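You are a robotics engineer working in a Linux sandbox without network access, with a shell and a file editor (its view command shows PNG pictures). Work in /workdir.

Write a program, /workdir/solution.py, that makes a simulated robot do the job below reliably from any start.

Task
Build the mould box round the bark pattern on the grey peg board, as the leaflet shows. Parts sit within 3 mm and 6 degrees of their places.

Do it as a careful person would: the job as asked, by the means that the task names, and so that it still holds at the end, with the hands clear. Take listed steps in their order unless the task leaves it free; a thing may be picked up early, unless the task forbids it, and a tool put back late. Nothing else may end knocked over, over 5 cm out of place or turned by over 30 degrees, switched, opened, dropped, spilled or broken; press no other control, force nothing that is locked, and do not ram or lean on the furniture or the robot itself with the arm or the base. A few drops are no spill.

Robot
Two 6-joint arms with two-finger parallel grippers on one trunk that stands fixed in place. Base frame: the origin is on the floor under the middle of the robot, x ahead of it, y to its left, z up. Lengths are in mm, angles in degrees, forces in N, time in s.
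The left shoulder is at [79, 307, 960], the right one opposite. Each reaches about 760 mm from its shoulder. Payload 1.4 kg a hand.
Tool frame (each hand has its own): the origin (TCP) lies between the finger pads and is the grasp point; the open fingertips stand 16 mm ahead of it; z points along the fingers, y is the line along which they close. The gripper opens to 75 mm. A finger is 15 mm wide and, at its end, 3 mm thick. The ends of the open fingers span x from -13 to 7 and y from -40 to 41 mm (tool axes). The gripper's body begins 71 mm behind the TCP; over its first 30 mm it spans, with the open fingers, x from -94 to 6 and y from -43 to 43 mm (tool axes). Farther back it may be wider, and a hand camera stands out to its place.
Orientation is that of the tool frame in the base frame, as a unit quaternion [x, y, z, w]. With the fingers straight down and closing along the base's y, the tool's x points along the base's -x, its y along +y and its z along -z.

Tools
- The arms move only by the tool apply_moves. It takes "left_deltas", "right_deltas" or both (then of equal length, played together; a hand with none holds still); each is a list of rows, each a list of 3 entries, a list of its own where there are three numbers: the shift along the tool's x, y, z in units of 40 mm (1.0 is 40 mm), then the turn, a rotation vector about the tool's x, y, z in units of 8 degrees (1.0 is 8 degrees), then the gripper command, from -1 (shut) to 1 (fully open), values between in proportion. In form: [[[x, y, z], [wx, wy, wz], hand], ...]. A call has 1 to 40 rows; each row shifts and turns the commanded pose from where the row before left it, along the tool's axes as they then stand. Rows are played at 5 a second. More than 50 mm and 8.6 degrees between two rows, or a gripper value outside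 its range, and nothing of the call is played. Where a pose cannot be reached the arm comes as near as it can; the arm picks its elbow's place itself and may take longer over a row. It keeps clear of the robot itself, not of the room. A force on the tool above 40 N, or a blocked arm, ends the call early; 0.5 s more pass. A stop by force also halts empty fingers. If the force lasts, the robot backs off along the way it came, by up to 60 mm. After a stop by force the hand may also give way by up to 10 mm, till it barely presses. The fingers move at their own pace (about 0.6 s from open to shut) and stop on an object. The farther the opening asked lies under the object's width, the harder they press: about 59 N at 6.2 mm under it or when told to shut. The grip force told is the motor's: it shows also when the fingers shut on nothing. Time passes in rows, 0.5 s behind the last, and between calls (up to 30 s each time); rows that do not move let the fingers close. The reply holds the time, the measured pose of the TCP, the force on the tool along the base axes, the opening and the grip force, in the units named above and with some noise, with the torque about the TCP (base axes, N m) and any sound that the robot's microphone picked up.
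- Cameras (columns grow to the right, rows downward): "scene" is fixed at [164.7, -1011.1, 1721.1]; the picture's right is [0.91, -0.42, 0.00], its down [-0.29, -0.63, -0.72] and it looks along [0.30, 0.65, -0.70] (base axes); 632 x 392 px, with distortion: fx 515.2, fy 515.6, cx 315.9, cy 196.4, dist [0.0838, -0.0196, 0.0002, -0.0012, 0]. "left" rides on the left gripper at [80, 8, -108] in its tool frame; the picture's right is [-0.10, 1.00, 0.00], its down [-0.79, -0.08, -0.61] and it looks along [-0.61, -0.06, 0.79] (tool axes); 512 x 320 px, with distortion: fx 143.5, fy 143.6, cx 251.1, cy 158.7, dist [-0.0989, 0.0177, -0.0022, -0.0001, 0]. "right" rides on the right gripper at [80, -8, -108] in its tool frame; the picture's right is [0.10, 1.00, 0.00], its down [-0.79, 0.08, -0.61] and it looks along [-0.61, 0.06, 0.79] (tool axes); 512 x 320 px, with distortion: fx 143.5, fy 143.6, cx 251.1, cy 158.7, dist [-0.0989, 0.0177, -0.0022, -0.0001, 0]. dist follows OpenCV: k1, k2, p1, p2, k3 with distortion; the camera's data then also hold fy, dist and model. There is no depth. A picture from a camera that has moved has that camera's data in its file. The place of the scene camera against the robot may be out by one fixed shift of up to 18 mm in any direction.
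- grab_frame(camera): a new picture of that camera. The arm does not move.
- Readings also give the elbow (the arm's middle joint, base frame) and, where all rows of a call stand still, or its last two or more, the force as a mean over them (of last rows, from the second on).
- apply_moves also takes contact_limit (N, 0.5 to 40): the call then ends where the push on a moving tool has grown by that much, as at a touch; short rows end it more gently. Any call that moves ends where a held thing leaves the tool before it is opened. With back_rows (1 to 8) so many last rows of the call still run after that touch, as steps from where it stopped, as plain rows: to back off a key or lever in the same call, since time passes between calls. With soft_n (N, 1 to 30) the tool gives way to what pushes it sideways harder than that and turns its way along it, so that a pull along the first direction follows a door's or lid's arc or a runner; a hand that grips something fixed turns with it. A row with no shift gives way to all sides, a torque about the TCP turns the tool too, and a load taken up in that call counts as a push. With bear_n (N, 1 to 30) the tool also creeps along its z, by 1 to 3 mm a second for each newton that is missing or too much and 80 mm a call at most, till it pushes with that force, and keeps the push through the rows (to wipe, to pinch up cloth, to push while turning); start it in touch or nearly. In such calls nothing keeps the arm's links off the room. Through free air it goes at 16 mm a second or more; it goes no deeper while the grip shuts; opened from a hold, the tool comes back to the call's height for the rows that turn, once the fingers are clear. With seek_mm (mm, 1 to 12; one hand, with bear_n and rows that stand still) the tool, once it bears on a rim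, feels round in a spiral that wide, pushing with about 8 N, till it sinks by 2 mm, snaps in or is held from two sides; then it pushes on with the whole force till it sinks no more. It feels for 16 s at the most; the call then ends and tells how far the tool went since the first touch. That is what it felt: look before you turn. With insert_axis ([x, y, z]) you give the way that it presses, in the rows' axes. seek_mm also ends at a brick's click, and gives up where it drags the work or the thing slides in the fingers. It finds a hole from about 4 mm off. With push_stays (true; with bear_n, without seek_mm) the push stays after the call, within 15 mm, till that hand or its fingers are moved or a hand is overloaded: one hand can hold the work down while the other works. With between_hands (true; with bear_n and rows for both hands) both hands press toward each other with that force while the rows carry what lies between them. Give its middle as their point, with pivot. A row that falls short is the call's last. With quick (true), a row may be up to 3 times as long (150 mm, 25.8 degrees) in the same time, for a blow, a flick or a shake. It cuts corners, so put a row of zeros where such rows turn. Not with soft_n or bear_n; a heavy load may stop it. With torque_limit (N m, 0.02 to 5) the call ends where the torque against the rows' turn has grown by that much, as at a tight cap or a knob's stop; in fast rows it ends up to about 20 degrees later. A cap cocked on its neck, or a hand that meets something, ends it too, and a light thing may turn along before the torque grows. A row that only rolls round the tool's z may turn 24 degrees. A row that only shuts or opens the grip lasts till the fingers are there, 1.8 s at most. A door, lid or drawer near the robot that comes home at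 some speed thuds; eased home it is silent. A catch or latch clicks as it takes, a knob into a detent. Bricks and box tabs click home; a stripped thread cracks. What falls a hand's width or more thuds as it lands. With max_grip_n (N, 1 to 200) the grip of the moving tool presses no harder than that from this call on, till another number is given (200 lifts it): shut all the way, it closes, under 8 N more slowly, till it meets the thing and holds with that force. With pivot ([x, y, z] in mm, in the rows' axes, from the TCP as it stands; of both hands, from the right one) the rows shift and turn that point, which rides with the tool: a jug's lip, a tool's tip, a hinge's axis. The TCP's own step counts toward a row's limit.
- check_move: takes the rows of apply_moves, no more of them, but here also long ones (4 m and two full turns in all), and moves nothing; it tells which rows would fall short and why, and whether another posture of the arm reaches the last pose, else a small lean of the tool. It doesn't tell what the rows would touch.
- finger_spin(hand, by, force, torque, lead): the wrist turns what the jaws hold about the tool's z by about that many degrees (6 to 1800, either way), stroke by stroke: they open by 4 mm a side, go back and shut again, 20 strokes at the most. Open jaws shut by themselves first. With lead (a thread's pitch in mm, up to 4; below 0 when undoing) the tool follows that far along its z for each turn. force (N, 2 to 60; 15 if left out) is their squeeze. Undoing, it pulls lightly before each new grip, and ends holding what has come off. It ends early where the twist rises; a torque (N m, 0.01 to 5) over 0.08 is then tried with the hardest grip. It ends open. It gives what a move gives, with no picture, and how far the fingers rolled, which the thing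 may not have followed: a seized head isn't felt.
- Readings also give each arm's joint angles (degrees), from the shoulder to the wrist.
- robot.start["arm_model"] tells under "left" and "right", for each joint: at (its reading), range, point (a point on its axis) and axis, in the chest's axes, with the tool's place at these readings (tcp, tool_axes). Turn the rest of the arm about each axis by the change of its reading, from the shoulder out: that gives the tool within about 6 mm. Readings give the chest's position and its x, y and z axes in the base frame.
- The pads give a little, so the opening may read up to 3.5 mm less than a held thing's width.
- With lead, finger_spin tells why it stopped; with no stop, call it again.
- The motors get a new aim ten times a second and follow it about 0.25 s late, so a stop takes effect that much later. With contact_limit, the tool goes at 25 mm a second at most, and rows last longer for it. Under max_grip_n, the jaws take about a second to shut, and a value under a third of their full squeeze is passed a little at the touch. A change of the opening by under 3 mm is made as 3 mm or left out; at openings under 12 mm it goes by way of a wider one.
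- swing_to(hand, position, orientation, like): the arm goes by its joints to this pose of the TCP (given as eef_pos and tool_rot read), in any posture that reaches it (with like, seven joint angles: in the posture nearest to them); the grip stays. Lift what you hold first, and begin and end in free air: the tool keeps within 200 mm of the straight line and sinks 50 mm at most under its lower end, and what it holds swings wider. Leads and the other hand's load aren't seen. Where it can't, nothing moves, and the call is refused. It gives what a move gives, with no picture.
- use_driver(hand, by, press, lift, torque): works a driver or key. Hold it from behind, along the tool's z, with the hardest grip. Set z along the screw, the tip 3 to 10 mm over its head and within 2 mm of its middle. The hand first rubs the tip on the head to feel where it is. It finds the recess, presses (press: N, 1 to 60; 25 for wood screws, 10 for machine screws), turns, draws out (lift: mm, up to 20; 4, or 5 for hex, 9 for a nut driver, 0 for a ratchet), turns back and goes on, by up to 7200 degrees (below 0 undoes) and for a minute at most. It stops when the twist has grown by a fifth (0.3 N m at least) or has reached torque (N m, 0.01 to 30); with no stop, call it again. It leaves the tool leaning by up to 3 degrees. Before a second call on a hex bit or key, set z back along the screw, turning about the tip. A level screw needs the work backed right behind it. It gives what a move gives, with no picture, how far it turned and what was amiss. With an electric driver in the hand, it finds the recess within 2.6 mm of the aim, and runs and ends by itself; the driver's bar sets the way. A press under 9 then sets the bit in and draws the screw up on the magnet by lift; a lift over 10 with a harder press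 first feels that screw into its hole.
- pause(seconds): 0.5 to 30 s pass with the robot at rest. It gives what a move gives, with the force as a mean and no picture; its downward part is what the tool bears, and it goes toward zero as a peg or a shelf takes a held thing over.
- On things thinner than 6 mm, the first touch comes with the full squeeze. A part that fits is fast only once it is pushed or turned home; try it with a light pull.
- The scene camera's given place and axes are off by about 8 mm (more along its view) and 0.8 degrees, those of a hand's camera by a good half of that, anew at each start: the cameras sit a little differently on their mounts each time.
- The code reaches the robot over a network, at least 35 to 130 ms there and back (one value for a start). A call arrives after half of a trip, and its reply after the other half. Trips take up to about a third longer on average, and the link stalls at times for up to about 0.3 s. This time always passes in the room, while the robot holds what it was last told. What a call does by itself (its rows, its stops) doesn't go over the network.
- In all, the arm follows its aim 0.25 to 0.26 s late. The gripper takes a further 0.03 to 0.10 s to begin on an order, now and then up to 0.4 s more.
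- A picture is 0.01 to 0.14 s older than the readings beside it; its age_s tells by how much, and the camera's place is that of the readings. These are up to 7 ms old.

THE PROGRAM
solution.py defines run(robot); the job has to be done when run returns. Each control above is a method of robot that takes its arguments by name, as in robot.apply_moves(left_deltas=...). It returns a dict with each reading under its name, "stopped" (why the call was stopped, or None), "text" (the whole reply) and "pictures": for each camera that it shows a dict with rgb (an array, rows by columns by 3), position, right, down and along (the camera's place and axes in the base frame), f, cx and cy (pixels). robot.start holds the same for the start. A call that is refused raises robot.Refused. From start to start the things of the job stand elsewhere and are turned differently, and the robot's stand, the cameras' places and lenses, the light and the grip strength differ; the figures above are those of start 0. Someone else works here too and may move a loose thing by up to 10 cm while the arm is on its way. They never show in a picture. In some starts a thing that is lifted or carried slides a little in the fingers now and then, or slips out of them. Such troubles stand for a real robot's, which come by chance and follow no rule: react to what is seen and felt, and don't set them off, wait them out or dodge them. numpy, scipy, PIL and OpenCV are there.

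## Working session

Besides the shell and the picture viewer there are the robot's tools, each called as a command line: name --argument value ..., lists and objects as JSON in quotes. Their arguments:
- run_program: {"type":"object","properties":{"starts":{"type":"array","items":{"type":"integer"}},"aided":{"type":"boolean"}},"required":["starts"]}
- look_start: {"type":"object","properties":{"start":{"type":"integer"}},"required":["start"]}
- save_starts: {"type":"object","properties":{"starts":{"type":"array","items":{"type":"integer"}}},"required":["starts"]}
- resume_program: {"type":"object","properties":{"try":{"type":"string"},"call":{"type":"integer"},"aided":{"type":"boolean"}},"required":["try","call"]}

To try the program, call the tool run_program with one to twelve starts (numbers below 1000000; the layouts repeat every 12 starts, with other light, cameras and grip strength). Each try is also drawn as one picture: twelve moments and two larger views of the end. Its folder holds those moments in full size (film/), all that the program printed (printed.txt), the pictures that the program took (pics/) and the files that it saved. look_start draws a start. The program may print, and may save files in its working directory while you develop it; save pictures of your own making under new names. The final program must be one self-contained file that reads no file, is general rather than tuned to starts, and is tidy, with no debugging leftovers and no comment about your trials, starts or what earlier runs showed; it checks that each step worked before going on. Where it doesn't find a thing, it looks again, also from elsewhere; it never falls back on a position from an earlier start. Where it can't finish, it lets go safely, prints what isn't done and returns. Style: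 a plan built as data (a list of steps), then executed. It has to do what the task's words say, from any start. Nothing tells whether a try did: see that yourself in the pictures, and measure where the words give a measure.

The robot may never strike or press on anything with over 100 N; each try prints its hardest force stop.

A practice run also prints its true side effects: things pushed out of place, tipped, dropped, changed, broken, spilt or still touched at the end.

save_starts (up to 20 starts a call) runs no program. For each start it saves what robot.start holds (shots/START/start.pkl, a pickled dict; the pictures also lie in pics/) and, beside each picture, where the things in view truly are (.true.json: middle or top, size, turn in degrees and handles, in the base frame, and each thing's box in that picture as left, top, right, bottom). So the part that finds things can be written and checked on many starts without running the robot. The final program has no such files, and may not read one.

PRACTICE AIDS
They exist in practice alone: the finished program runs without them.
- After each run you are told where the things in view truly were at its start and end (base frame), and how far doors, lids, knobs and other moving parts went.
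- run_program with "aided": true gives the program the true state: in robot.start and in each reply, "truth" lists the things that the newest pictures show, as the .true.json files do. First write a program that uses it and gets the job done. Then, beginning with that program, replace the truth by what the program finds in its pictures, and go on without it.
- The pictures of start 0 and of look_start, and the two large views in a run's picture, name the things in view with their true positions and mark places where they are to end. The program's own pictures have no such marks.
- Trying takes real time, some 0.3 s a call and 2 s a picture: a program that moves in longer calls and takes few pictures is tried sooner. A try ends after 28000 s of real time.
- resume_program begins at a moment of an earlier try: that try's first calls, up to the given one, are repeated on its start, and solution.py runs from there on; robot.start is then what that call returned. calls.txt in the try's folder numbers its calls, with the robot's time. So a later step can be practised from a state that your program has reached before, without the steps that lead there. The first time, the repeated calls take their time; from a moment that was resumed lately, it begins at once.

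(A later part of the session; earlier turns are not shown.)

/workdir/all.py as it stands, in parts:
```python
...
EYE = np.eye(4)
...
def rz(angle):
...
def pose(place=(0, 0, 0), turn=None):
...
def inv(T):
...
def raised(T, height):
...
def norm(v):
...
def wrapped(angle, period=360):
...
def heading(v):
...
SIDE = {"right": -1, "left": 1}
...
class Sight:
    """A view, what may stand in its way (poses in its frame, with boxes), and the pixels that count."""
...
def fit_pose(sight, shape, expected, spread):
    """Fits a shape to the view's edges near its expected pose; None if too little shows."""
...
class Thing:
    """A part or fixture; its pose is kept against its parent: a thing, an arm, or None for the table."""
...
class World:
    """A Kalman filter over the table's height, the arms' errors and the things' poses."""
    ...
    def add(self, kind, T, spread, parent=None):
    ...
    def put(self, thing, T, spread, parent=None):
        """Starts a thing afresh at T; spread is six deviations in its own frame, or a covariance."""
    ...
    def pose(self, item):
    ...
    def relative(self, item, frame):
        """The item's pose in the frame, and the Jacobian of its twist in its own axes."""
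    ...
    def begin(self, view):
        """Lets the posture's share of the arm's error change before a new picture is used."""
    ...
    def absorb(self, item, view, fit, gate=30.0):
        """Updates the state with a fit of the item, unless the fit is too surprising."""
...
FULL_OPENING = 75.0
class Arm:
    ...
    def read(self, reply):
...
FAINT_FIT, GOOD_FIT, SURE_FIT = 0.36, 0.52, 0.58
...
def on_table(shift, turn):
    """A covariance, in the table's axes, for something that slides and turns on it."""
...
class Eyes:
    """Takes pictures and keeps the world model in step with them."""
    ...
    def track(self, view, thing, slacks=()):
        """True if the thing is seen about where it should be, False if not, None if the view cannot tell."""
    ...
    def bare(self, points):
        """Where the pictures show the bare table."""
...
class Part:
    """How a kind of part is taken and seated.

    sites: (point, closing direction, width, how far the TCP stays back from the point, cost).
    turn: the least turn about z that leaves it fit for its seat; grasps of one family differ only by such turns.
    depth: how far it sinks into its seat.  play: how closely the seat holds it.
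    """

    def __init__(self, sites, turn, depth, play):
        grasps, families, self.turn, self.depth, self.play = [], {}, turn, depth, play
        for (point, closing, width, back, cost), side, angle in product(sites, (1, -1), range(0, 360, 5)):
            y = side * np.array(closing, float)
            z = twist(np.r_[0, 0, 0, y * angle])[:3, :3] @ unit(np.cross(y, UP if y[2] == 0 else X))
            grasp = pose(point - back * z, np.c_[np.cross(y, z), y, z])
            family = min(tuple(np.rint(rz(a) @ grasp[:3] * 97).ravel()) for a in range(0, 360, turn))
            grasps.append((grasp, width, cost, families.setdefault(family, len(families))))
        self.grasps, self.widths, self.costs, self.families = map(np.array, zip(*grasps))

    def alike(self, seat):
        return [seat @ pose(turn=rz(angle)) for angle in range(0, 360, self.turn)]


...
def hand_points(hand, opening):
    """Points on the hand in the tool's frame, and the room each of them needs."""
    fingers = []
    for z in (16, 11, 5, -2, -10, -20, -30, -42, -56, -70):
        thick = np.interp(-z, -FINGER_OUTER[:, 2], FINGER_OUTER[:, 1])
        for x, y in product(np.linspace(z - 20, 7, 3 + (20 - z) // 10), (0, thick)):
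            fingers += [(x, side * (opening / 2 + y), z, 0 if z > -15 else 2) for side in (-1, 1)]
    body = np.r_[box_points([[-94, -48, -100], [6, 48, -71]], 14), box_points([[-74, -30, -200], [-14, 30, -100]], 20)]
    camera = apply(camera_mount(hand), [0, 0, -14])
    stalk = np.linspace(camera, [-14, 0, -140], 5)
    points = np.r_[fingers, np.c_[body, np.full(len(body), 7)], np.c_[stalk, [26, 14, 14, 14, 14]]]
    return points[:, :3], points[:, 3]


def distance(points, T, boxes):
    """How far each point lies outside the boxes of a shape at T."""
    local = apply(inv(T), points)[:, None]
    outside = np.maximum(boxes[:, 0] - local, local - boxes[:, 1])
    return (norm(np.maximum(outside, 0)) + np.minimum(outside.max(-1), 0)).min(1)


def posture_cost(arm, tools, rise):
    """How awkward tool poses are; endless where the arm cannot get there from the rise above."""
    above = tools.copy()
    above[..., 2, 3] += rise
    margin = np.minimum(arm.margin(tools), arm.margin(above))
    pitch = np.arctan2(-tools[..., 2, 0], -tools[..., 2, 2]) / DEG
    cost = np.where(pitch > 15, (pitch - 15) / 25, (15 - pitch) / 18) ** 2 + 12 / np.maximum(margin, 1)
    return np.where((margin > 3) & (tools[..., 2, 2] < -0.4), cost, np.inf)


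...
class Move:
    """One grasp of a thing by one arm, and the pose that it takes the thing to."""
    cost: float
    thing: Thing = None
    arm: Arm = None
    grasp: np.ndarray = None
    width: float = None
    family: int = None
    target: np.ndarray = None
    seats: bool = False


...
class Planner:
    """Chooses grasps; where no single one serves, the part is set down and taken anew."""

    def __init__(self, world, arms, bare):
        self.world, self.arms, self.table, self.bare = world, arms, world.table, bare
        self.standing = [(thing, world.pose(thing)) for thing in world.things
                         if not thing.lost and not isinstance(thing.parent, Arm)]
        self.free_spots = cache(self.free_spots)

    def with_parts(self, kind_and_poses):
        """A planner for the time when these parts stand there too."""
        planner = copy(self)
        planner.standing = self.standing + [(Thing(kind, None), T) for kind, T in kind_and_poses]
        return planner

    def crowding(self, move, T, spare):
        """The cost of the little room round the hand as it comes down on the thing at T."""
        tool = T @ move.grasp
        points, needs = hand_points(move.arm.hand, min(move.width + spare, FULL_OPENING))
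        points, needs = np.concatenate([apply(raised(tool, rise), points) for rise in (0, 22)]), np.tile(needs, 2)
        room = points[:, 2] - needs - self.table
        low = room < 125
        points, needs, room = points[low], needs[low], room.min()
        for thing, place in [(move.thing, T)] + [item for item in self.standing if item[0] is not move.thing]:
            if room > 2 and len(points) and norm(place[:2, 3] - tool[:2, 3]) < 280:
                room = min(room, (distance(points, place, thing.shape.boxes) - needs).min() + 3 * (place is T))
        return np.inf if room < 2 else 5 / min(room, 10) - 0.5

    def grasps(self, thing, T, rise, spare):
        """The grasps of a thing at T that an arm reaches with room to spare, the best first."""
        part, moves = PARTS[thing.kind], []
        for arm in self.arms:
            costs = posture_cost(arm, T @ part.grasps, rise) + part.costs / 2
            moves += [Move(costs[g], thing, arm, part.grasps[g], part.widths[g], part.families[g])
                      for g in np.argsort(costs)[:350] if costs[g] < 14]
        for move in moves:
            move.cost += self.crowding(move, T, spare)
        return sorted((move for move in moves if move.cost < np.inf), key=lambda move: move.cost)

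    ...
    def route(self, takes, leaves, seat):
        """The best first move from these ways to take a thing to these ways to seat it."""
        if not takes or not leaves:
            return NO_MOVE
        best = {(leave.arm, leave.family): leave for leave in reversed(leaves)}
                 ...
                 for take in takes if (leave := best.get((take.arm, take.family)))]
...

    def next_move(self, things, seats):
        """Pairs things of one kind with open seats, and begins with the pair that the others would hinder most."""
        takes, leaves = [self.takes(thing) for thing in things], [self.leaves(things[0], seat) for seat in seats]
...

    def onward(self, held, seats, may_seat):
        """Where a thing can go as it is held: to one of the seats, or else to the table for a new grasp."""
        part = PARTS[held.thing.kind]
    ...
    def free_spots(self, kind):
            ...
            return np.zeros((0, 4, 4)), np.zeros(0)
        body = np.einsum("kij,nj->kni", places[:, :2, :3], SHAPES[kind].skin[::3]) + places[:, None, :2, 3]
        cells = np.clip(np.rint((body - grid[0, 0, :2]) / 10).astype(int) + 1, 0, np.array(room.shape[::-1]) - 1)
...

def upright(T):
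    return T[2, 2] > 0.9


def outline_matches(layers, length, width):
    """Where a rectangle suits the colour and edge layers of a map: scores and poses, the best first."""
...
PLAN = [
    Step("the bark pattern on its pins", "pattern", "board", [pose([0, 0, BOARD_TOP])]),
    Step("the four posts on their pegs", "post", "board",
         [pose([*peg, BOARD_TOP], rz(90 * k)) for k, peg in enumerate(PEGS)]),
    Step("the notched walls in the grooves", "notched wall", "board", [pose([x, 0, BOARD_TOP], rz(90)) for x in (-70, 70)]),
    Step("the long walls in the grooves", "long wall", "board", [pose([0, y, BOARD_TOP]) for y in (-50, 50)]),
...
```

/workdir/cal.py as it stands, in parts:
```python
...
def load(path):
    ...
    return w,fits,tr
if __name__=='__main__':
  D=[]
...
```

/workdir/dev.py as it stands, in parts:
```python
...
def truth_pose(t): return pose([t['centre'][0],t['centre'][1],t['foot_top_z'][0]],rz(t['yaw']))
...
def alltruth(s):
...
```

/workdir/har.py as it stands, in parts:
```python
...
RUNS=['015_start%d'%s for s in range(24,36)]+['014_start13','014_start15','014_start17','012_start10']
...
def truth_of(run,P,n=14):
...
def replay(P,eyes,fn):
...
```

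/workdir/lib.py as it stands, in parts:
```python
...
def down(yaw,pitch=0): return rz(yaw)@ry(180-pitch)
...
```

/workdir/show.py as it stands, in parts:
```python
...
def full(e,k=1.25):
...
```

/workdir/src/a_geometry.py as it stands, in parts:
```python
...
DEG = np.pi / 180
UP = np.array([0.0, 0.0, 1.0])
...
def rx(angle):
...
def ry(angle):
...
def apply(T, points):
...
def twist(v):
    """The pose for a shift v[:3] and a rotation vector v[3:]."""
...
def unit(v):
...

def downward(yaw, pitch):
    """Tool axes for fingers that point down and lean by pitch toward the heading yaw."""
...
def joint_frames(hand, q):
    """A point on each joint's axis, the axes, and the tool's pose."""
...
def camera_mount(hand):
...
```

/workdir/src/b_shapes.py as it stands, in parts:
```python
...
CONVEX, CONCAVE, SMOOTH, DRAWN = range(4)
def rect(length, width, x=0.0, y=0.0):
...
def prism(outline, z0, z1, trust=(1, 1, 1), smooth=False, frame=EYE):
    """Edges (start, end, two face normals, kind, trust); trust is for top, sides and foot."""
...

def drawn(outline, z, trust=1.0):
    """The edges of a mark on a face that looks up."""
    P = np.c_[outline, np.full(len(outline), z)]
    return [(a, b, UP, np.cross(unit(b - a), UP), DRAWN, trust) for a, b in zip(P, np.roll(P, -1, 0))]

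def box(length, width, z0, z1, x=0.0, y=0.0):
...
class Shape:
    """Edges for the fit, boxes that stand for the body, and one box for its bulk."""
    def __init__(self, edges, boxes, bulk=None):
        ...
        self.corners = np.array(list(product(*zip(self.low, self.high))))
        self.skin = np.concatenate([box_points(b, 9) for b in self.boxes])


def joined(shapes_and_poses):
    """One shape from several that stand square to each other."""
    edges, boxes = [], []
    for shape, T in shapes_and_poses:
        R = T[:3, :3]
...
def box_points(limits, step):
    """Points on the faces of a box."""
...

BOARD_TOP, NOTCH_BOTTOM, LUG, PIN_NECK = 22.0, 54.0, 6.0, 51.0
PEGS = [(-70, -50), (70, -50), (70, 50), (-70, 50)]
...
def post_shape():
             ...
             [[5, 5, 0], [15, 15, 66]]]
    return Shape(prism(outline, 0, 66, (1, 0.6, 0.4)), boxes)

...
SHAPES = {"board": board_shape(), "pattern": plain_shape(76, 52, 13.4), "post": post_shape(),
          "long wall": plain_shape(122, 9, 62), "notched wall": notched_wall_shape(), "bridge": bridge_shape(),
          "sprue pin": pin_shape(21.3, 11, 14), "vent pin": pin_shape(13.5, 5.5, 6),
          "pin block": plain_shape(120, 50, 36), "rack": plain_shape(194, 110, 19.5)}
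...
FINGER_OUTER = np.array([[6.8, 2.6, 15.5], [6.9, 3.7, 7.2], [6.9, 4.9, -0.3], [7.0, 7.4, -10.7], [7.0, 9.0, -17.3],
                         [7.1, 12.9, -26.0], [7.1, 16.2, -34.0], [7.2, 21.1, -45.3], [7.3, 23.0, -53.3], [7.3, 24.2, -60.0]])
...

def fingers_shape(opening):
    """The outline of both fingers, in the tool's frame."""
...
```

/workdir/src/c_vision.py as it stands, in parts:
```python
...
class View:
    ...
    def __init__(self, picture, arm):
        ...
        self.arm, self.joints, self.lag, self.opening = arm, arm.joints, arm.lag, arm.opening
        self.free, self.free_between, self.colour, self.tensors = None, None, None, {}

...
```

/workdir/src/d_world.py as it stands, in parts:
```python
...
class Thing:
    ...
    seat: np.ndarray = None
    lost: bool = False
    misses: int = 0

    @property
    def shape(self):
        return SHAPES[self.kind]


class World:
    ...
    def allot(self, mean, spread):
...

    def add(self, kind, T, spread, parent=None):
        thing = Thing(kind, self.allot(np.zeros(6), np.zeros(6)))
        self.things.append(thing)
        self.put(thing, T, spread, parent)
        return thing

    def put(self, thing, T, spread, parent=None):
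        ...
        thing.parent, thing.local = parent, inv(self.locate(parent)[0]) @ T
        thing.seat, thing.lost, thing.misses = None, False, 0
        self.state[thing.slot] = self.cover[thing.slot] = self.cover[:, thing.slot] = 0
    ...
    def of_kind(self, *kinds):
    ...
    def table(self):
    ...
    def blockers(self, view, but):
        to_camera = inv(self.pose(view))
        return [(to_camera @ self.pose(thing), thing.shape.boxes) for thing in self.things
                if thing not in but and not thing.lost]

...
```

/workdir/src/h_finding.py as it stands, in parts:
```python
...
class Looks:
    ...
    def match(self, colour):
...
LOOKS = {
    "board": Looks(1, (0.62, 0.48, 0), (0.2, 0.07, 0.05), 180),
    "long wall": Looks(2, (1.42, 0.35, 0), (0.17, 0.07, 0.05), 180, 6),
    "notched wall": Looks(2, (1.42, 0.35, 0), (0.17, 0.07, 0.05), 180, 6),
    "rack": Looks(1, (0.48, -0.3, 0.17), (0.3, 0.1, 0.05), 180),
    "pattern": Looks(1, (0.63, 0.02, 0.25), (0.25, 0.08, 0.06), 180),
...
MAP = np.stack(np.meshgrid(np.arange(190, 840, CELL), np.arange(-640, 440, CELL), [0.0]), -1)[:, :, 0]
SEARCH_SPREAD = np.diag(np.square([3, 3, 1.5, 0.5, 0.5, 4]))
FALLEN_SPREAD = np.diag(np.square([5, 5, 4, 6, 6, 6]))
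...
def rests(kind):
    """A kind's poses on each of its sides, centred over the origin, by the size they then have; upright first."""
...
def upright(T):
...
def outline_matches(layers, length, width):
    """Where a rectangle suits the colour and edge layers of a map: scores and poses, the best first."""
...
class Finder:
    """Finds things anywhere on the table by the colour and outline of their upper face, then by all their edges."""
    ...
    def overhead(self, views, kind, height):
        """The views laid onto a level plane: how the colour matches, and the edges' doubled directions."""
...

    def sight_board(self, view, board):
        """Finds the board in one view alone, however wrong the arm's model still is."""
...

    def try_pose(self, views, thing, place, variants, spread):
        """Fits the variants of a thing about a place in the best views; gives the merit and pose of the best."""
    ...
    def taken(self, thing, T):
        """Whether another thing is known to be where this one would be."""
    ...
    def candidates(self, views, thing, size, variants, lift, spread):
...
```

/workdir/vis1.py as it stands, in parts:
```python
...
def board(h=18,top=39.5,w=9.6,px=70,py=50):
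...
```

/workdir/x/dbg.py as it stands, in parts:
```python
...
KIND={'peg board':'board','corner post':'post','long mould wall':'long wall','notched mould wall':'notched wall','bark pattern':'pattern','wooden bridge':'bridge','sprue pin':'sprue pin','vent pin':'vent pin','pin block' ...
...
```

```bash
cd /workdir && python3 - <<'E'
p='src/h_finding.py';s=open(p).read()
a=s.index('    def sight_board');b=s.index('    def try_pose')
s=s[:a]+'''    def calibrate(self, views, board):
        """Finds the board in each of an arm's views alone, however wrong the arm's model still is, and learns from it."""
        world, (length, width, height) = self.world, next(iter(rests("board")))
        matches = [(score, view, inv(world.pose(view)) @ raised(T, world.table)) for view in views
                   for score, T in outline_matches(self.overhead([view], "board", world.table + height), length, width)[:1]]
        locked = False
        for score, view, guess in sorted(matches, key=lambda match: -match[0]):
            if (world.relative(board, view)[0].T @ guess)[0, 0] < 0:
                guess = guess @ pose(turn=rz(180))
            fit = score > 0.85 and fit_pose(Sight(view, []), board.shape, guess, FIRST_SPREAD)
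            if fit and fit.support > SURE_FIT:
                world.begin(view)
                if (board.lost or not world.absorb(board, view, fit)) and not locked:
                    T = world.pose(view) @ fit.pose
                    world.put(board, pose([*T[:2, 3], world.table], rz(heading(T[:3, 0]))), on_table(60, 20))
                    board.lost = not world.absorb(board, view, fit)
                locked = not board.lost
        return locked

'''+s[b:]
s=s.replace("SEARCH_SPREAD =","FIRST_SPREAD = np.diag(np.square([8, 8, 10, 3, 3, 3]))\nSEARCH_SPREAD =")
open(p,'w').write(s)
E
cat > det2.py <<'E'
from har import *
res=[]
for run in [RUNS[int(a)] for a in sys.argv[2:]]:
    P=load(run)[:14];w=World();ey=Eyes(w);F=Finder(ey);TR=truth_of(run,P);t0=time.time()
    B=w.add('board',EYE,[1]*6);B.lost=True
    replay(P,ey,ey.photograph)
    ok=[F.calibrate([v for v in ey.views if v.arm.hand==h],B) for h in SIDE]
    def pas(t):
        for v in ey.views: w.begin(v);ey.track(v,t)
    pas(B);line=[]
    for kind,L in list(LOOKS.items())[1:]:
        t=w.add(kind,EYE,[1]*6);t.lost=True;size,var=next(iter(rests(kind).items()));var=[v for v in var if upright(v)]
        C=sorted(F.candidates(ey.views,t,size,var,L.holder,SEARCH_SPREAD),key=lambda c:-c[0]-2*c[1]);n=0;o=[]
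        for sc,m,T in C:
            if n>=L.count and F.taken(w.add(kind,EYE,[1]*6) if 0 else Thing(kind,None),T): continue
            c=[x for x in TR if KIND[x['name']]==kind and norm(T[:2,3]-x['centre'][:2])<12]
            e=None
            if c: e=np.r_[T[:3,3]-truth_pose(c[0])[:3,3],wrapped(heading(T[:3,0])-c[0]['yaw'],L.turn)]
            res.append((run,kind,sc,m,e,n<L.count))
            if n<L.count and not F.taken(t,T):
                if n: t=w.add(kind,EYE,[1]*6)
                w.put(t,pose([*T[:2,3],w.table+L.holder],rz(heading(T[:3,0]))),[2,2,.3,.2,.2,2]);pas(t);n+=1;t=Thing(kind,None)
                if e is None or (abs(e[3])>8 and L.turn>20): o.append('WRONG %s %.2f %.2f %s %s'%(kind,sc,m,T[:3,3],e))
        if n<L.count: o.append('MISSING '+kind)
        line+=o
    print(run[9:],ok,'%.0fs'%(time.time()-t0),line,flush=True)
pickle.dump(res,open('/tmp/res%s.pkl'%sys.argv[1],'wb'))
E
cat > det2r.py <<'E'
import pickle,numpy as np
np.set_printoptions(precision=2,suppress=True,linewidth=170)
R=pickle.load(open('/tmp/resa.pkl','rb'))+pickle.load(open('/tmp/resb.pkl','rb'))
for k in dict.fromkeys(r[1] for r in R):
    T=np.array([r[2:4] for r in R if r[1]==k and r[4] is not None and r[5]]);Fa=np.array([r[2:4] for r in R if r[1]==k and r[4] is None]+[(0,0)]);E=np.array([r[4] for r in R if r[1]==k and r[4] is not None and r[5]])
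    print('%-13s'%k,len(T),'true sc',np.percentile(T[:,0],[0,10,50]),'m',np.percentile(T[:,1],[0,10,50]),'| false',len(Fa)-1,'sc',np.percentile(Fa[:,0],[50,90,100]),'m',np.percentile(Fa[:,1],[50,90,100]),'sum %.2f vs %.2f'%((T@[1,2]).min(),(Fa@[1,2]).max()),'err',abs(E).max(0))
E
export OMP_NUM_THREADS=1 OPENBLAS_NUM_THREADS=1; python3 det2.py a 0 1 2 3 4 5 6 7 > /tmp/o1 2>&1 & python3 det2.py b 8 9 10 11 12 13 14 15 > /tmp/o2 2>&1; wait; cat /tmp/o1 /tmp/o2; python3 det2r.py
```

```text
24 [True, True] 24s []
25 [True, True] 24s []
26 [True, True] 23s ['WRONG rack 0.50 0.37 [616.27 235.72 738.56] None']
27 [True, True] 24s []
28 [True, True] 25s []
29 [True, True] 25s []
30 [True, True] 25s []
31 [True, True] 26s ['WRONG post 1.04 0.39 [638.21 -72.51 736.76] [  2.21   5.49  -3.24 -18.85]']
32 [True, True] 24s []
33 [True, True] 24s []
34 [True, True] 24s []
35 [True, True] 24s []
13 [True, True] 25s []
15 [True, True] 25s []
17 [True, True] 24s []
10 [True, True] 26s []
long wall     32 true sc [1.49 2.02 2.21] m [0.54 0.66 0.74] | false 48 sc [1.32 1.53 1.56] m [0.42 0.53 0.65] sum 2.56 vs 2.85 err [2.46 3.6  2.86 1.  ]
notched wall  32 true sc [1.24 1.72 1.88] m [0.54 0.62 0.69] | false 48 sc [1.05 1.19 1.32] m [0.31 0.43 0.49] sum 2.43 vs 2.15 err [3.53 3.7  4.3  0.64]
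rack          15 true sc [0.61 0.65 0.72] m [0.56 0.63 0.72] | false 6 sc [0.5  0.64 0.67] m [0.26 0.38 0.4 ] sum 1.82 vs 1.41 err [2.62 3.02 4.27 0.8 ]
pattern       16 true sc [1.5  1.61 1.7 ] m [0.65 0.67 0.74] | false 48 sc [0.59 0.66 0.69] m [0.33 0.47 0.63] sum 2.97 vs 1.92 err [2.46 2.63 5.03 0.86]
pin block     16 true sc [1.39 1.41 1.55] m [0.65 0.67 0.76] | false 44 sc [0.51 0.63 0.66] m [0.28 0.37 0.41] sum 2.70 vs 1.36 err [3.78 2.96 3.29 1.18]
bridge        16 true sc [1.43 1.45 1.54] m [0.65 0.66 0.73] | false 32 sc [0.7  0.82 0.85] m [0.32 0.39 0.44] sum 2.79 vs 1.64 err [3.54 3.79 3.61 1.04]
post          64 true sc [0.72 0.97 1.29] m [0.39 0.52 0.62] | false 48 sc [0.78 0.86 1.02] m [0.3  0.37 0.44] sum 1.64 vs 1.69 err [ 6.49  5.49  4.77 18.85]
sprue pin     16 true sc [1.19 1.2  1.39] m [0.68 0.72 0.77] | false 48 sc [0.56 0.64 0.69] m [0.31 0.38 0.43] sum 2.55 vs 1.44 err [4.03 3.41 4.91 7.07]
vent pin      16 true sc [1.35 1.42 1.49] m [0.64 0.67 0.71] | false 48 sc [0.61 0.73 0.9 ] m [0.32 0.37 0.42] sum 2.67 vs 1.52 err [4.72 3.34 4.65 7.46]
```

```bash
cd /workdir && cat > src/g_planning.py <<'E'
# -------------------------------------------------------------------------- planning

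X, Y, Z = np.eye(3)
SIDES = rx(0), rx(90), rx(-90), ry(90), ry(-90), rx(180)


class Part:
    """How a kind of part is taken and seated.

    sites: (point, closing direction, width, how far the TCP stays back from the point, cost).
    turn: the least turn about z that leaves it fit for its seat; grasps of one family differ only by such turns.
    depth: how far it sinks into its seat.  play: how closely the seat holds it.
    sides: how it can be set down.  flip: the pose that is as good upside down, if there is one.
    """

    def __init__(self, sites, turn, depth, play, sides=SIDES, flip=None):
        self.depth, self.play, self.sides = depth, play, sides
        self.same = np.array([pose(turn=rz(angle)) @ T for T in [EYE, flip][:1 + (flip is not None)]
                              for angle in range(0, 360, turn)])
        grasps, families = [], {}
        for (point, closing, width, back, cost), side, angle in product(sites, (1, -1), range(0, 360, 5)):
            y = side * closing
            z = twist(np.r_[0, 0, 0, y * angle])[:3, :3] @ np.cross(y, X if y[2] else Z)
            grasp = pose(point - back * z, np.c_[np.cross(y, z), y, z])
            family = min(map(tuple, np.rint(self.same @ grasp * 96.7).reshape(-1, 16).tolist()))
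            grasps.append((grasp, width, cost, families.setdefault(family, len(grasps))))
        self.grasps, self.widths, self.costs, self.families = map(np.array, zip(*grasps))


def pin_part(head):
    sites = [((0, 0, z), rz(a)[:, 1], head, back, cost) for a in range(0, 180, 15)
             for z, back, cost in ((60, 3, 0), (61, 8, 0.4), (64, 8, 1.2), (60, 12, 1.6))]
    return Part(sites, 15, PIN_NECK, [1.2, 1.2, 1, 2, 2, 30], sides=SIDES[3:5])


def wall_part(faces, edges, flip=None):
    sites = [((x, 0, z), Y, 9, 0, abs(x) / 30 + abs(z - 34) / 12) for x, z in faces]
    sites += [((x, 0, 31), Z, 62, back, 3 + back / 10 + abs(x) / 30) for x in edges for back in (13.5, 16)]
    return Part(sites, 180, 66, [0.7, 0.4, 0.15, 0.5, 0.15, 0.5], flip=flip)


PARTS = {
    "pattern": Part([((0, 0, z), Y, 52, 16, z / 5 - 1) for z in (4.5, 6, 8)], 180, 8, [0.6, 0.6, 0.2, 0.3, 0.3, 1]),
    "post": Part([((0, 0, z), axis, 30, back, (abs(z - 36) + back) / 14) for axis in (X, Y)
                  for z, back in ((36, 0), (50, 0), (57, 0), (57, 6), (46, 6), (33, 6), (20, 6))],
                 360, 22, [0.35, 0.35, 0.15, 0.25, 0.25, 1.3]),
    "notched wall": wall_part([(0, 34), (0, 45), (0, 50), (-22, 53), (22, 53), (-24, 36), (24, 36)], (-27, 27)),
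    "long wall": wall_part(product((-30, 0, 30), (8, 15, 31, 47, 54)), (-25, 0, 25), pose([0, 0, 62], rx(180))),
    "bridge": Part([((x, 0, z), Y, 24, 10, abs(x) / 30 + z / 5 - 2) for x in (-50, -25, 0, 25, 50)
                    for z in (11, 13)], 180, 8, [1.2, 0.7, 0.3, 0.4, 0.2, 0.5]),
    "sprue pin": pin_part(21.5),
    "vent pin": pin_part(13.5),
}
ROOM_TO_TAKE, ROOM_TO_LEAVE, DETOUR = 22, 14, 5


@cache
def hand_points(hand, opening):
    """Points on the hand in the tool's frame, and the room each of them needs."""
    fingers, opening = [], min(opening, FULL_OPENING)
    for z in (16, 11, 5, -2, -10, -20, -30, -42, -56, -70):
        thick = np.interp(-z, -FINGER_OUTER[:, 2], FINGER_OUTER[:, 1])
        for x, y in product(np.linspace(z - 20, 7, 3 + (20 - z) // 10), (0, thick)):
            fingers += [(x, side * (opening / 2 + y), z, 0 if z > -15 else 2) for side in (-1, 1)]
    body = np.r_[box_points([[-94, -48, -100], [6, 48, -71]], 14), box_points([[-74, -30, -200], [-14, 30, -100]], 20)]
    camera = apply(camera_mount(hand), [0, 0, -14])
    stalk = np.linspace(camera, [-14, 0, -140], 5)
    points = np.r_[fingers, np.c_[body, np.full(len(body), 7)], np.c_[stalk, [26, 14, 14, 14, 14]]]
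    return points[:, :3], points[:, 3]


def arm_points(arm, joints):
    """Points on a whole arm, and the room each of them needs."""
    (_, upper, elbow, fore, wrist, _), _, tool = joint_frames(arm.hand, joints)
    links = np.r_[np.linspace(upper, elbow, 7), np.linspace(elbow, fore, 7), [wrist]]
    points, needs = hand_points(arm.hand, FULL_OPENING)
    return np.r_[links, apply(tool, points)[::-3]], np.r_[np.full(len(links), 50), needs[::-3] + 8]


def posture_cost(arm, tools, rise):
    """How awkward tool poses are; endless where the arm cannot get there from the rise above."""
    above = tools.copy()
    above[..., 2, 3] += rise
    margin = np.minimum(arm.margin(tools), arm.margin(above))
    pitch = np.arctan2(-tools[..., 2, 0], -tools[..., 2, 2]) / DEG
    cost = np.where(pitch > 15, (pitch - 15) / 25, (15 - pitch) / 22) ** 2 + 12 / np.maximum(margin, 1)
    return np.where((margin > 3) & (tools[..., 2, 2] < -0.4), cost, np.inf)


@dataclass
class Move:
    """One grasp of a thing by one arm, and the pose that it takes the thing to."""
    cost: float
    thing: Thing = None
    arm: Arm = None
    grasp: np.ndarray = None
    width: float = None
    family: int = None
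    target: np.ndarray = None
    seats: bool = False


NO_MOVE = Move(199)


def cheapest(moves):
    return min(moves + [NO_MOVE], key=lambda move: move.cost)


class Planner:
    """Chooses grasps; where no single one serves, the part is set down and taken anew."""

    def __init__(self, world, arms, bare):
        self.world, self.arms, self.table, self.bare = world, arms, world.table, bare
        self.standing = [(thing, world.pose(thing)) for thing in world.things if thing.stands]
        self.free_room = cache(self.free_room)

    def with_parts(self, kind_and_poses):
        """A planner for the time when these parts stand there too."""
        planner = copy(self)
        planner.standing = self.standing + [(Thing(kind, None), T) for kind, T in kind_and_poses]
        return planner

    def crowding(self, move, T, spare):
        """The cost of the little room round the hand as it comes down on the thing at T."""
        tool = T @ move.grasp
        points, needs = hand_points(move.arm.hand, move.width + spare)
        points, needs = np.concatenate([apply(raised(tool, rise), points) for rise in (0, 22)]), np.tile(needs, 2)
        room = points[:, 2] - needs - self.table
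        low = room < 125
        points, needs, room = points[low], needs[low], room.min() + 1
        for thing, place in [(move.thing, T)] + [item for item in self.standing if item[0] is not move.thing]:
            if room > 2 and len(points) and norm(place[:2, 3] - tool[:2, 3]) < 280:
                room = min(room, (distance(points, place, thing.shape.boxes) - needs).min() + 3 * (place is T))
        return np.inf if room < 2 else 5 / min(room, 10) - 0.5

    def grasps(self, thing, T, rise, spare, most=350):
        """The grasps of a thing at T that an arm reaches with room to spare, the best first."""
        part, moves = PARTS[thing.kind], []
        tools = T @ part.grasps
        level = abs(tools[:, 2, 1]) < abs(tools[:, 2, 1]).min() + 0.15
        for arm in self.arms:
            costs = np.where(level, posture_cost(arm, tools, rise) + part.costs / 2, np.inf)
            moves += [Move(costs[g], thing, arm, part.grasps[g], part.widths[g], part.families[g])
                      for g in np.argsort(costs)[:most] if costs[g] < 16]
        for move in moves:
            move.cost += self.crowding(move, T, spare)
        return sorted((move for move in moves if move.cost < np.inf), key=lambda move: move.cost)

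    def takes(self, thing):
        return self.grasps(thing, self.world.pose(thing), 30, ROOM_TO_TAKE)

    def leaves(self, thing, seat):
        return self.grasps(thing, seat, PARTS[thing.kind].depth + 10, ROOM_TO_LEAVE)

    def route(self, takes, leaves, seat):
        """The best first move from these ways to take a thing to these ways to seat it."""
        if not takes or not leaves:
            return NO_MOVE
        best = {(leave.arm, leave.family): leave for leave in reversed(leaves)}
        moves = [replace(take, cost=take.cost + leave.cost, target=seat @ leave.grasp @ inv(take.grasp), seats=True)
                 for take in takes if (leave := best.get((take.arm, take.family)))]
        if cheapest(moves).cost > takes[0].cost + leaves[0].cost + DETOUR + 3:
            moves += self.detours(takes, leaves)
        return cheapest(moves)

    def next_move(self, things, seats):
        """Pairs things of one kind with open seats, and begins with the pair that the others would hinder most."""
        takes, leaves = [self.takes(thing) for thing in things], [self.leaves(things[0], seat) for seat in seats]
        moves = [[self.route(take, leave, seat) for leave, seat in zip(leaves, seats)] for take in takes]
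        ranked = []
        for t, s in zip(*linear_sum_assignment([[move.cost for move in row] for row in moves])):
            if moves[t][s] is not NO_MOVE:
                later = self.with_parts([(things[t].kind, seat) for seat in seats if seat is not seats[s]])
                before = takes[t][0].cost + leaves[s][0].cost
                after = cheapest(later.takes(things[t])).cost + cheapest(later.leaves(things[t], seats[s])).cost
                ranked.append((before - after + moves[t][s].cost / 10, moves[t][s]))
        return min(ranked + [(np.inf, NO_MOVE)], key=lambda item: item[0])[1]

    def onward(self, held, seats, may_seat):
        """Where a thing can go as it is held: to one of the seats, or else to the table for a new grasp."""
        part = PARTS[held.thing.kind]
        move = cheapest([replace(held, target=T, seats=True, cost=self.crowding(held, T, ROOM_TO_LEAVE)
                                 + posture_cost(held.arm, T @ held.grasp, part.depth + 10))
                         for seat in seats for T in seat @ part.same if may_seat])
        leaves = [leave for seat in seats for leave in self.leaves(held.thing, seat)]
        return move if move.cost < 16 or not leaves else cheapest(self.detours([held], leaves))

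    def detours(self, takes, leaves):
        """Good first moves by way of the table; a part that has fallen over may need three such stops."""
        thing = takes[0].thing
        part, standing = PARTS[thing.kind], upright(self.world.pose(thing))
        sides = part.sides[:1] if standing and upright(part.sides[0]) else part.sides
        stages, room = zip(*(self.free_spots(thing.shape, side, 2 if len(sides) == 1 else 4) for side in sides))
        places, room = np.concatenate(stages), np.concatenate(room) + DETOUR
        best = {(leave.arm, leave.family): leave for leave in sorted(leaves, key=lambda leave: -leave.cost)}
        nexts = [replace(leave, thing=thing, grasp=part.grasps[leave.family]) for leave in best.values()]
        onward = self.stage_costs(nexts, stages) + [[move.cost] for move in nexts]
        if not standing:
            turns = [Move(part.costs[g], thing, arm, part.grasps[g], part.widths[g])
                     for arm in self.arms for g in np.unique(part.families)[::2]]
            there, further = self.stage_costs(turns, stages) + [[move.cost / 2] for move in turns], onward
            for _ in range(2):
                further = np.r_[onward, there + (there + further.min(0) + room).min(1, initial=np.inf)[:, None]]
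            nexts, onward = nexts + turns, further
        there = self.stage_costs(takes, stages) + [[move.cost] for move in takes]
        total, moves = there.min(0) + onward.min(0) + room, []
        for k in np.argsort(total)[:1500]:
            if len(moves) > 30 or total[k] == np.inf:
                break
            take, after = takes[there[:, k].argmin()], nexts[onward[:, k].argmin()]
            cost = total[k] + self.crowding(take, places[k], ROOM_TO_LEAVE) + self.crowding(after, places[k], ROOM_TO_TAKE)
            moves += [replace(take, cost=cost, target=places[k])] * bool(cost < np.inf)
        return moves

    def stage_costs(self, moves, stages):
        """How awkward each grasp is at each of the poses, which come in one group for each side."""
        def costs(move, places):
            points, needs = hand_points(move.arm.hand, move.width + ROOM_TO_TAKE)
            tools = places @ move.grasp
            if len(tools) and abs(tools[0, 2, 1]) < 0.15 and (apply(tools[0], points)[:, 2] - needs).min() > self.table + 1:
                return posture_cost(move.arm, tools, 35)
            return np.full(len(tools), np.inf)

        return np.array([np.concatenate([costs(move, places) for places in stages]) for move in moves], np.float32)

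    def free_room(self):
        """A grid on the table, and the distance from each of its points to anything but bare table."""
        grid = np.stack(np.meshgrid(np.arange(260, 640, 10.0), np.arange(-420, 260, 10.0), [self.table]), -1)[:, :, 0]
        points = grid.reshape(-1, 3)
        free = self.bare(points)
        for thing, T in self.standing:
            free &= np.min([distance(points + z * UP, T, thing.shape.boxes) for z in (8, 30)], 0) > 6
        return grid, 10 * cv2.distanceTransform(np.pad(free.reshape(grid.shape[:2]), 1).astype(np.uint8), cv2.DIST_L2, 5)

    def free_spots(self, shape, side, stride):
        """Poses on the table with room round a part on that side, and a cost for little room or a narrow stand."""
        grid, room = self.free_room()
        spots = grid[::stride, ::stride][room[1:-1:stride, 1:-1:stride] > 20]
        rest, size = shape.resting(side)
        places = np.reshape([pose(p, rz(yaw)) @ rest for p in spots for yaw in range(0, 360, 15)], (-1, 4, 4))
        body = np.einsum("kij,nj->kni", places[:, :2, :3], shape.skin[::3]) + places[:, None, :2, 3]
        cells = np.clip(np.rint((body - grid[0, 0, :2]) / 10).astype(int) + 1, 0, np.array(room.shape[::-1]) - 1)
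        gap = room[cells[..., 1], cells[..., 0]].min(1)
        return places[gap > 15], 40 / gap[gap > 15] + size[2] / size[:2].min() / 6


E
python3 - <<'E'
p='/workdir/src/b_shapes.py';s=open(p).read()
s=s.replace('''        self.skin = np.concatenate([box_points(b, 9) for b in self.boxes])
''','''        self.skin = np.concatenate([box_points(b, 9) for b in self.boxes])

    def resting(self, turn):
        """The pose in which it lies, turned so, on the origin; and its size then."""
        low, high = np.sort(self.bulk @ turn.T, 0)
        return pose(-np.r_[(low + high)[:2] / 2, low[2]], turn), np.round(high - low, 1)
''')
s=s.replace('''BOARD_TOP, NOTCH_BOTTOM''','''def distance(points, T, boxes):
    """How far each point lies outside the boxes of a shape at T."""
    local = apply(inv(T), points)[:, None]
    outside = np.maximum(boxes[:, 0] - local, local - boxes[:, 1])
    return (norm(np.maximum(outside, 0)) + np.minimum(outside.max(-1), 0)).min(1)


BOARD_TOP, NOTCH_BOTTOM''',1)
s=s.replace('''    return Shape(prism(outline, 0, 66, (1, 0.6, 0.4)), boxes)''','''    socket = drawn(rect(11, 11), 0, 2.0, pose(turn=rx(180)))
    return Shape(prism(outline, 0, 66, (1, 0.6, 0.4)) + socket, boxes)''')
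s=s.replace('''def drawn(outline, z, trust=1.0):
    """The edges of a mark on a face that looks up."""
    P = np.c_[outline, np.full(len(outline), z)]
    return [(a, b, UP, np.cross(unit(b - a), UP), DRAWN, trust) for a, b in zip(P, np.roll(P, -1, 0))]''','''def drawn(outline, z, trust=1.0, frame=EYE):
    """The edges of a mark on a face that looks along the frame's z."""
    P, out = apply(frame, np.c_[outline, np.full(len(outline), z)]), frame[:3, 2]
    return [(a, b, out, np.cross(unit(b - a), out), DRAWN, trust) for a, b in zip(P, np.roll(P, -1, 0))]''')
s=s.replace('''def fingers_shape(opening):''','''def hand_boxes(opening):
    """Boxes that stand for a hand in another camera's way."""
    fingers = [box(8 - front, 2 * thick + opening, z0, z1, (front + 8) / 2)
               for front, thick, z0, z1 in ((-14, 5, 5, 18), (-26, 8, -8, 5), (-44, 14, -28, -8), (-80, 25, -71, -28))]
    return np.array(fingers + [box(104, 100, -210, -71, -44), box(60, 60, -150, -90, 80)])


def fingers_shape(opening):''')
open(p,'w').write(s)

p='/workdir/src/a_geometry.py';s=open(p).read()
s=s.replace('''def downward(yaw, pitch):''','''def upright(T):
    return T[2, 2] > 0.8


def downward(yaw, pitch):''')
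open(p,'w').write(s)

p='/workdir/src/d_world.py';s=open(p).read()
s=s.replace('''    lost: bool = False
    misses: int = 0

    @property
    def shape(self):
        return SHAPES[self.kind]
''','''    lost: bool = True
    misses: int = 0
    views: tuple = ()

    @property
    def shape(self):
        return SHAPES[self.kind]

    @property
    def held(self):
        return isinstance(self.parent, Arm)

    @property
    def stands(self):
        return not self.lost and not self.held and (self.parent is None or self.parent.stands)
''')
s=s.replace('''    def add(self, kind, T, spread, parent=None):
        thing = Thing(kind, self.allot(np.zeros(6), np.zeros(6)))
        self.things.append(thing)
        self.put(thing, T, spread, parent)
        return thing
''','''    def add(self, kind):
        self.things.append(Thing(kind, self.allot(np.zeros(6), np.zeros(6)), EYE))
''')
s=s.replace("thing.seat, thing.lost, thing.misses = None, False, 0","thing.seat, thing.lost, thing.misses, thing.views = None, False, 0, ()")
s=s.replace('''        return [(to_camera @ self.pose(thing), thing.shape.boxes) for thing in self.things
                if thing not in but and not thing.lost]''','''        return view.hands + [(to_camera @ self.pose(thing), thing.shape.boxes) for thing in self.things
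                             if thing not in but and (thing.stands or thing.held)]''')
open(p,'w').write(s)

p='/workdir/src/c_vision.py';s=open(p).read()
s=s.replace("self.free, self.free_between, self.colour, self.tensors = None, None, None, {}","self.free, self.free_between, self.colour, self.hands, self.tensors = None, None, None, [], {}")
open(p,'w').write(s)
E
cat > plan_test.py <<'E'
from dev import *
class PArm(Arm):
    def __init__(s,w,h): s.world,s.hand,s.load=w,h,None
def tw(s):
    w=World()
    def add(k,T): w.add(k);w.put(w.things[-1],T,[1]*6)
    for t in alltruth(s): add(KIND[t['name']],truth_pose(t))
    if not w.of_kind('rack'):
        P=[w.pose(t) for t in w.of_kind('long wall','notched wall')];add('rack',pose([*np.mean([p[:2,3] for p in P],0),740],P[0][:3,:3]@rz(90)))
    if not w.of_kind('pin block'): add('pin block',w.pose(w.of_kind('vent pin')[0])@pose([-30,0,-5]))
    return w
def simulate(w,steps=None,x0=300):
    arms=[PArm(w,h) for h in SIDE];B=w.of_kind('board')[0];out=[];ok=True
    for st in steps or [s for s in PLAN if getattr(s,'seats',None)]:
        base=w.of_kind(st.base)[0];seats=[w.pose(base)@x for x in st.seats]
        for n in range(4*len(seats)+1):
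            p=Planner(w,arms,lambda P:P[:,0]>x0);things=[t for t in w.of_kind(st.kind) if t.parent is None]
            if not things or not seats: break
            m=p.next_move(things,seats)
            if m is NO_MOVE:
                out.append(st.kind+' FAIL');ok=False
                for t,x in zip(things,seats): w.put(t,x,[1]*6,base)
                break
            pit=lambda tl:np.degrees(np.arctan2(-tl[2,0],-tl[2,2]))
            out.append('%s%s%s%.0f,z%.0f/%.0f'%(st.kind[0],m.arm.hand[0].upper(),'' if m.seats else '*%.0f>'%pit(w.pose(m.thing)@m.grasp),pit(m.target@m.grasp),m.grasp[2,3],m.cost))
            w.put(m.thing,m.target,[1]*6,base if m.seats else None);seats=[x for x in seats if not m.seats or norm(apply(x,m.thing.shape.middle)-apply(m.target,m.thing.shape.middle))>5]
        else: ok=False;out.append('LOOP')
    return ok,out
if __name__=='__main__':
  for s in map(int,sys.argv[1:] or range(12)):
    t0=time.time();print(s,' '.join(simulate(tw(s))[1]),'%.0fs'%(time.time()-t0),flush=True)
E
export OMP_NUM_THREADS=1 OPENBLAS_NUM_THREADS=1; time python3 -c "from dev import *"; python3 plan_test.py 0 1 2 3 4 5 > /tmp/o1 2>&1 & python3 plan_test.py 6 7 8 9 10 11 > /tmp/o2 2>&1; wait; cat /tmp/o1 /tmp/o2
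```

```text
0 pR15,z23/2 pR35,z36/3 pR45,z36/4 pR15,z36/1 pR60,z49/9 nL40,z45/4 nR45,z50/5 lL40,z47/4 lR55,z47/9 bR10,z21/2 sR45,z62/5 vR15,z72/3 28s
1 pR15,z23/2 pR15,z36/1 pR25,z36/1 pR30,z36/2 pR40,z38/4 nL25,z45/2 nR40,z45/4 lL30,z47/3 lR50,z47/6 bR15,z21/1 sR15,z63/1 vR15,z72/2 31s
2 pL20,z23/2 pR35,z36/4 pR20,z36/1 pR*15>15,z36/8 pL30,z36/2 pR55,z49/8 nL20,z45/2 notched wall FAIL lL20,z47/2 lL30,z47/3 bR35,z21/3 sR45,z62/4 vR35,z71/4 37s
3 pL35,z21/5 pR35,z36/3 pR15,z36/1 pR20,z36/1 pR35,z36/3 nL30,z45/3 nR40,z45/4 lL35,z47/3 lR50,z47/7 bR25,z22/2 sL55,z66/7 vR15,z72/3 28s
4 pattern FAIL pL50,z50/7 pR35,z36/2 pR*20>20,z36/8 pL25,z36/1 post FAIL nL40,z45/5 notched wall FAIL lL40,z47/4 lL55,z47/8 bR*40>40,z21/15 bL40,z21/5 sR45,z67/5 vL45,z70/7 28s
5 pL30,z22/5 pR25,z36/1 pR30,z36/1 pL30,z36/4 pR50,z36/6 nL30,z45/2 nR40,z45/4 lL30,z47/3 lL55,z47/7 bR15,z21/2 sR45,z62/4 vR20,z72/3 26s
6 pattern FAIL pR35,z36/2 pR45,z36/4 pR35,z36/3 pR45,z36/4 nL35,z45/3 nL*15>15,z45/10 nR30,z34/2 lL40,z47/4 long wall FAIL bR*15>15,z23/13 bL45,z20/6 sR35,z71/4 vR30,z71/4 24s
7 pL20,z23/2 pR15,z36/1 pR35,z36/2 pR50,z36/5 pR35,z62/5 nL20,z45/2 nL30,z45/3 lL20,z47/2 lL45,z47/6 bR30,z22/3 sR35,z62/3 vR30,z71/4 34s
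8 pR25,z23/2 pR15,z36/1 pR20,z36/1 pR15,z36/1 pR25,z36/1 nL20,z45/2 nR35,z45/4 lL25,z47/2 lL35,z47/3 bR10,z21/1 sR20,z63/1 vR15,z72/2 29s
9 pR15,z23/2 pR15,z36/1 pR15,z36/1 pR20,z36/1 pR25,z36/1 nL*15>15,z45/9 nR25,z34/1 nL*20>20,z45/10 nR25,z34/1 lL40,z47/4 lL50,z47/6 bR15,z21/2 sR20,z63/1 vR15,z72/2 29s
10 pR15,z23/2 pR15,z36/1 pR15,z36/1 pR15,z36/1 pR20,z36/1 nR25,z45/2 nL25,z45/2 lL30,z47/3 lR30,z47/3 bR10,z21/1 sR20,z63/1 vR15,z72/2 33s
11 pL35,z21/4 pR30,z36/2 pR25,z36/1 pR15,z36/1 pR50,z36/5 nR25,z45/2 nR45,z50/6 lL35,z47/3 lL45,z47/5 bR15,z21/1 sR15,z63/1 vR15,z72/3 29s
real	0m2.075s
user	0m1.924s
sys	0m0.065s
```

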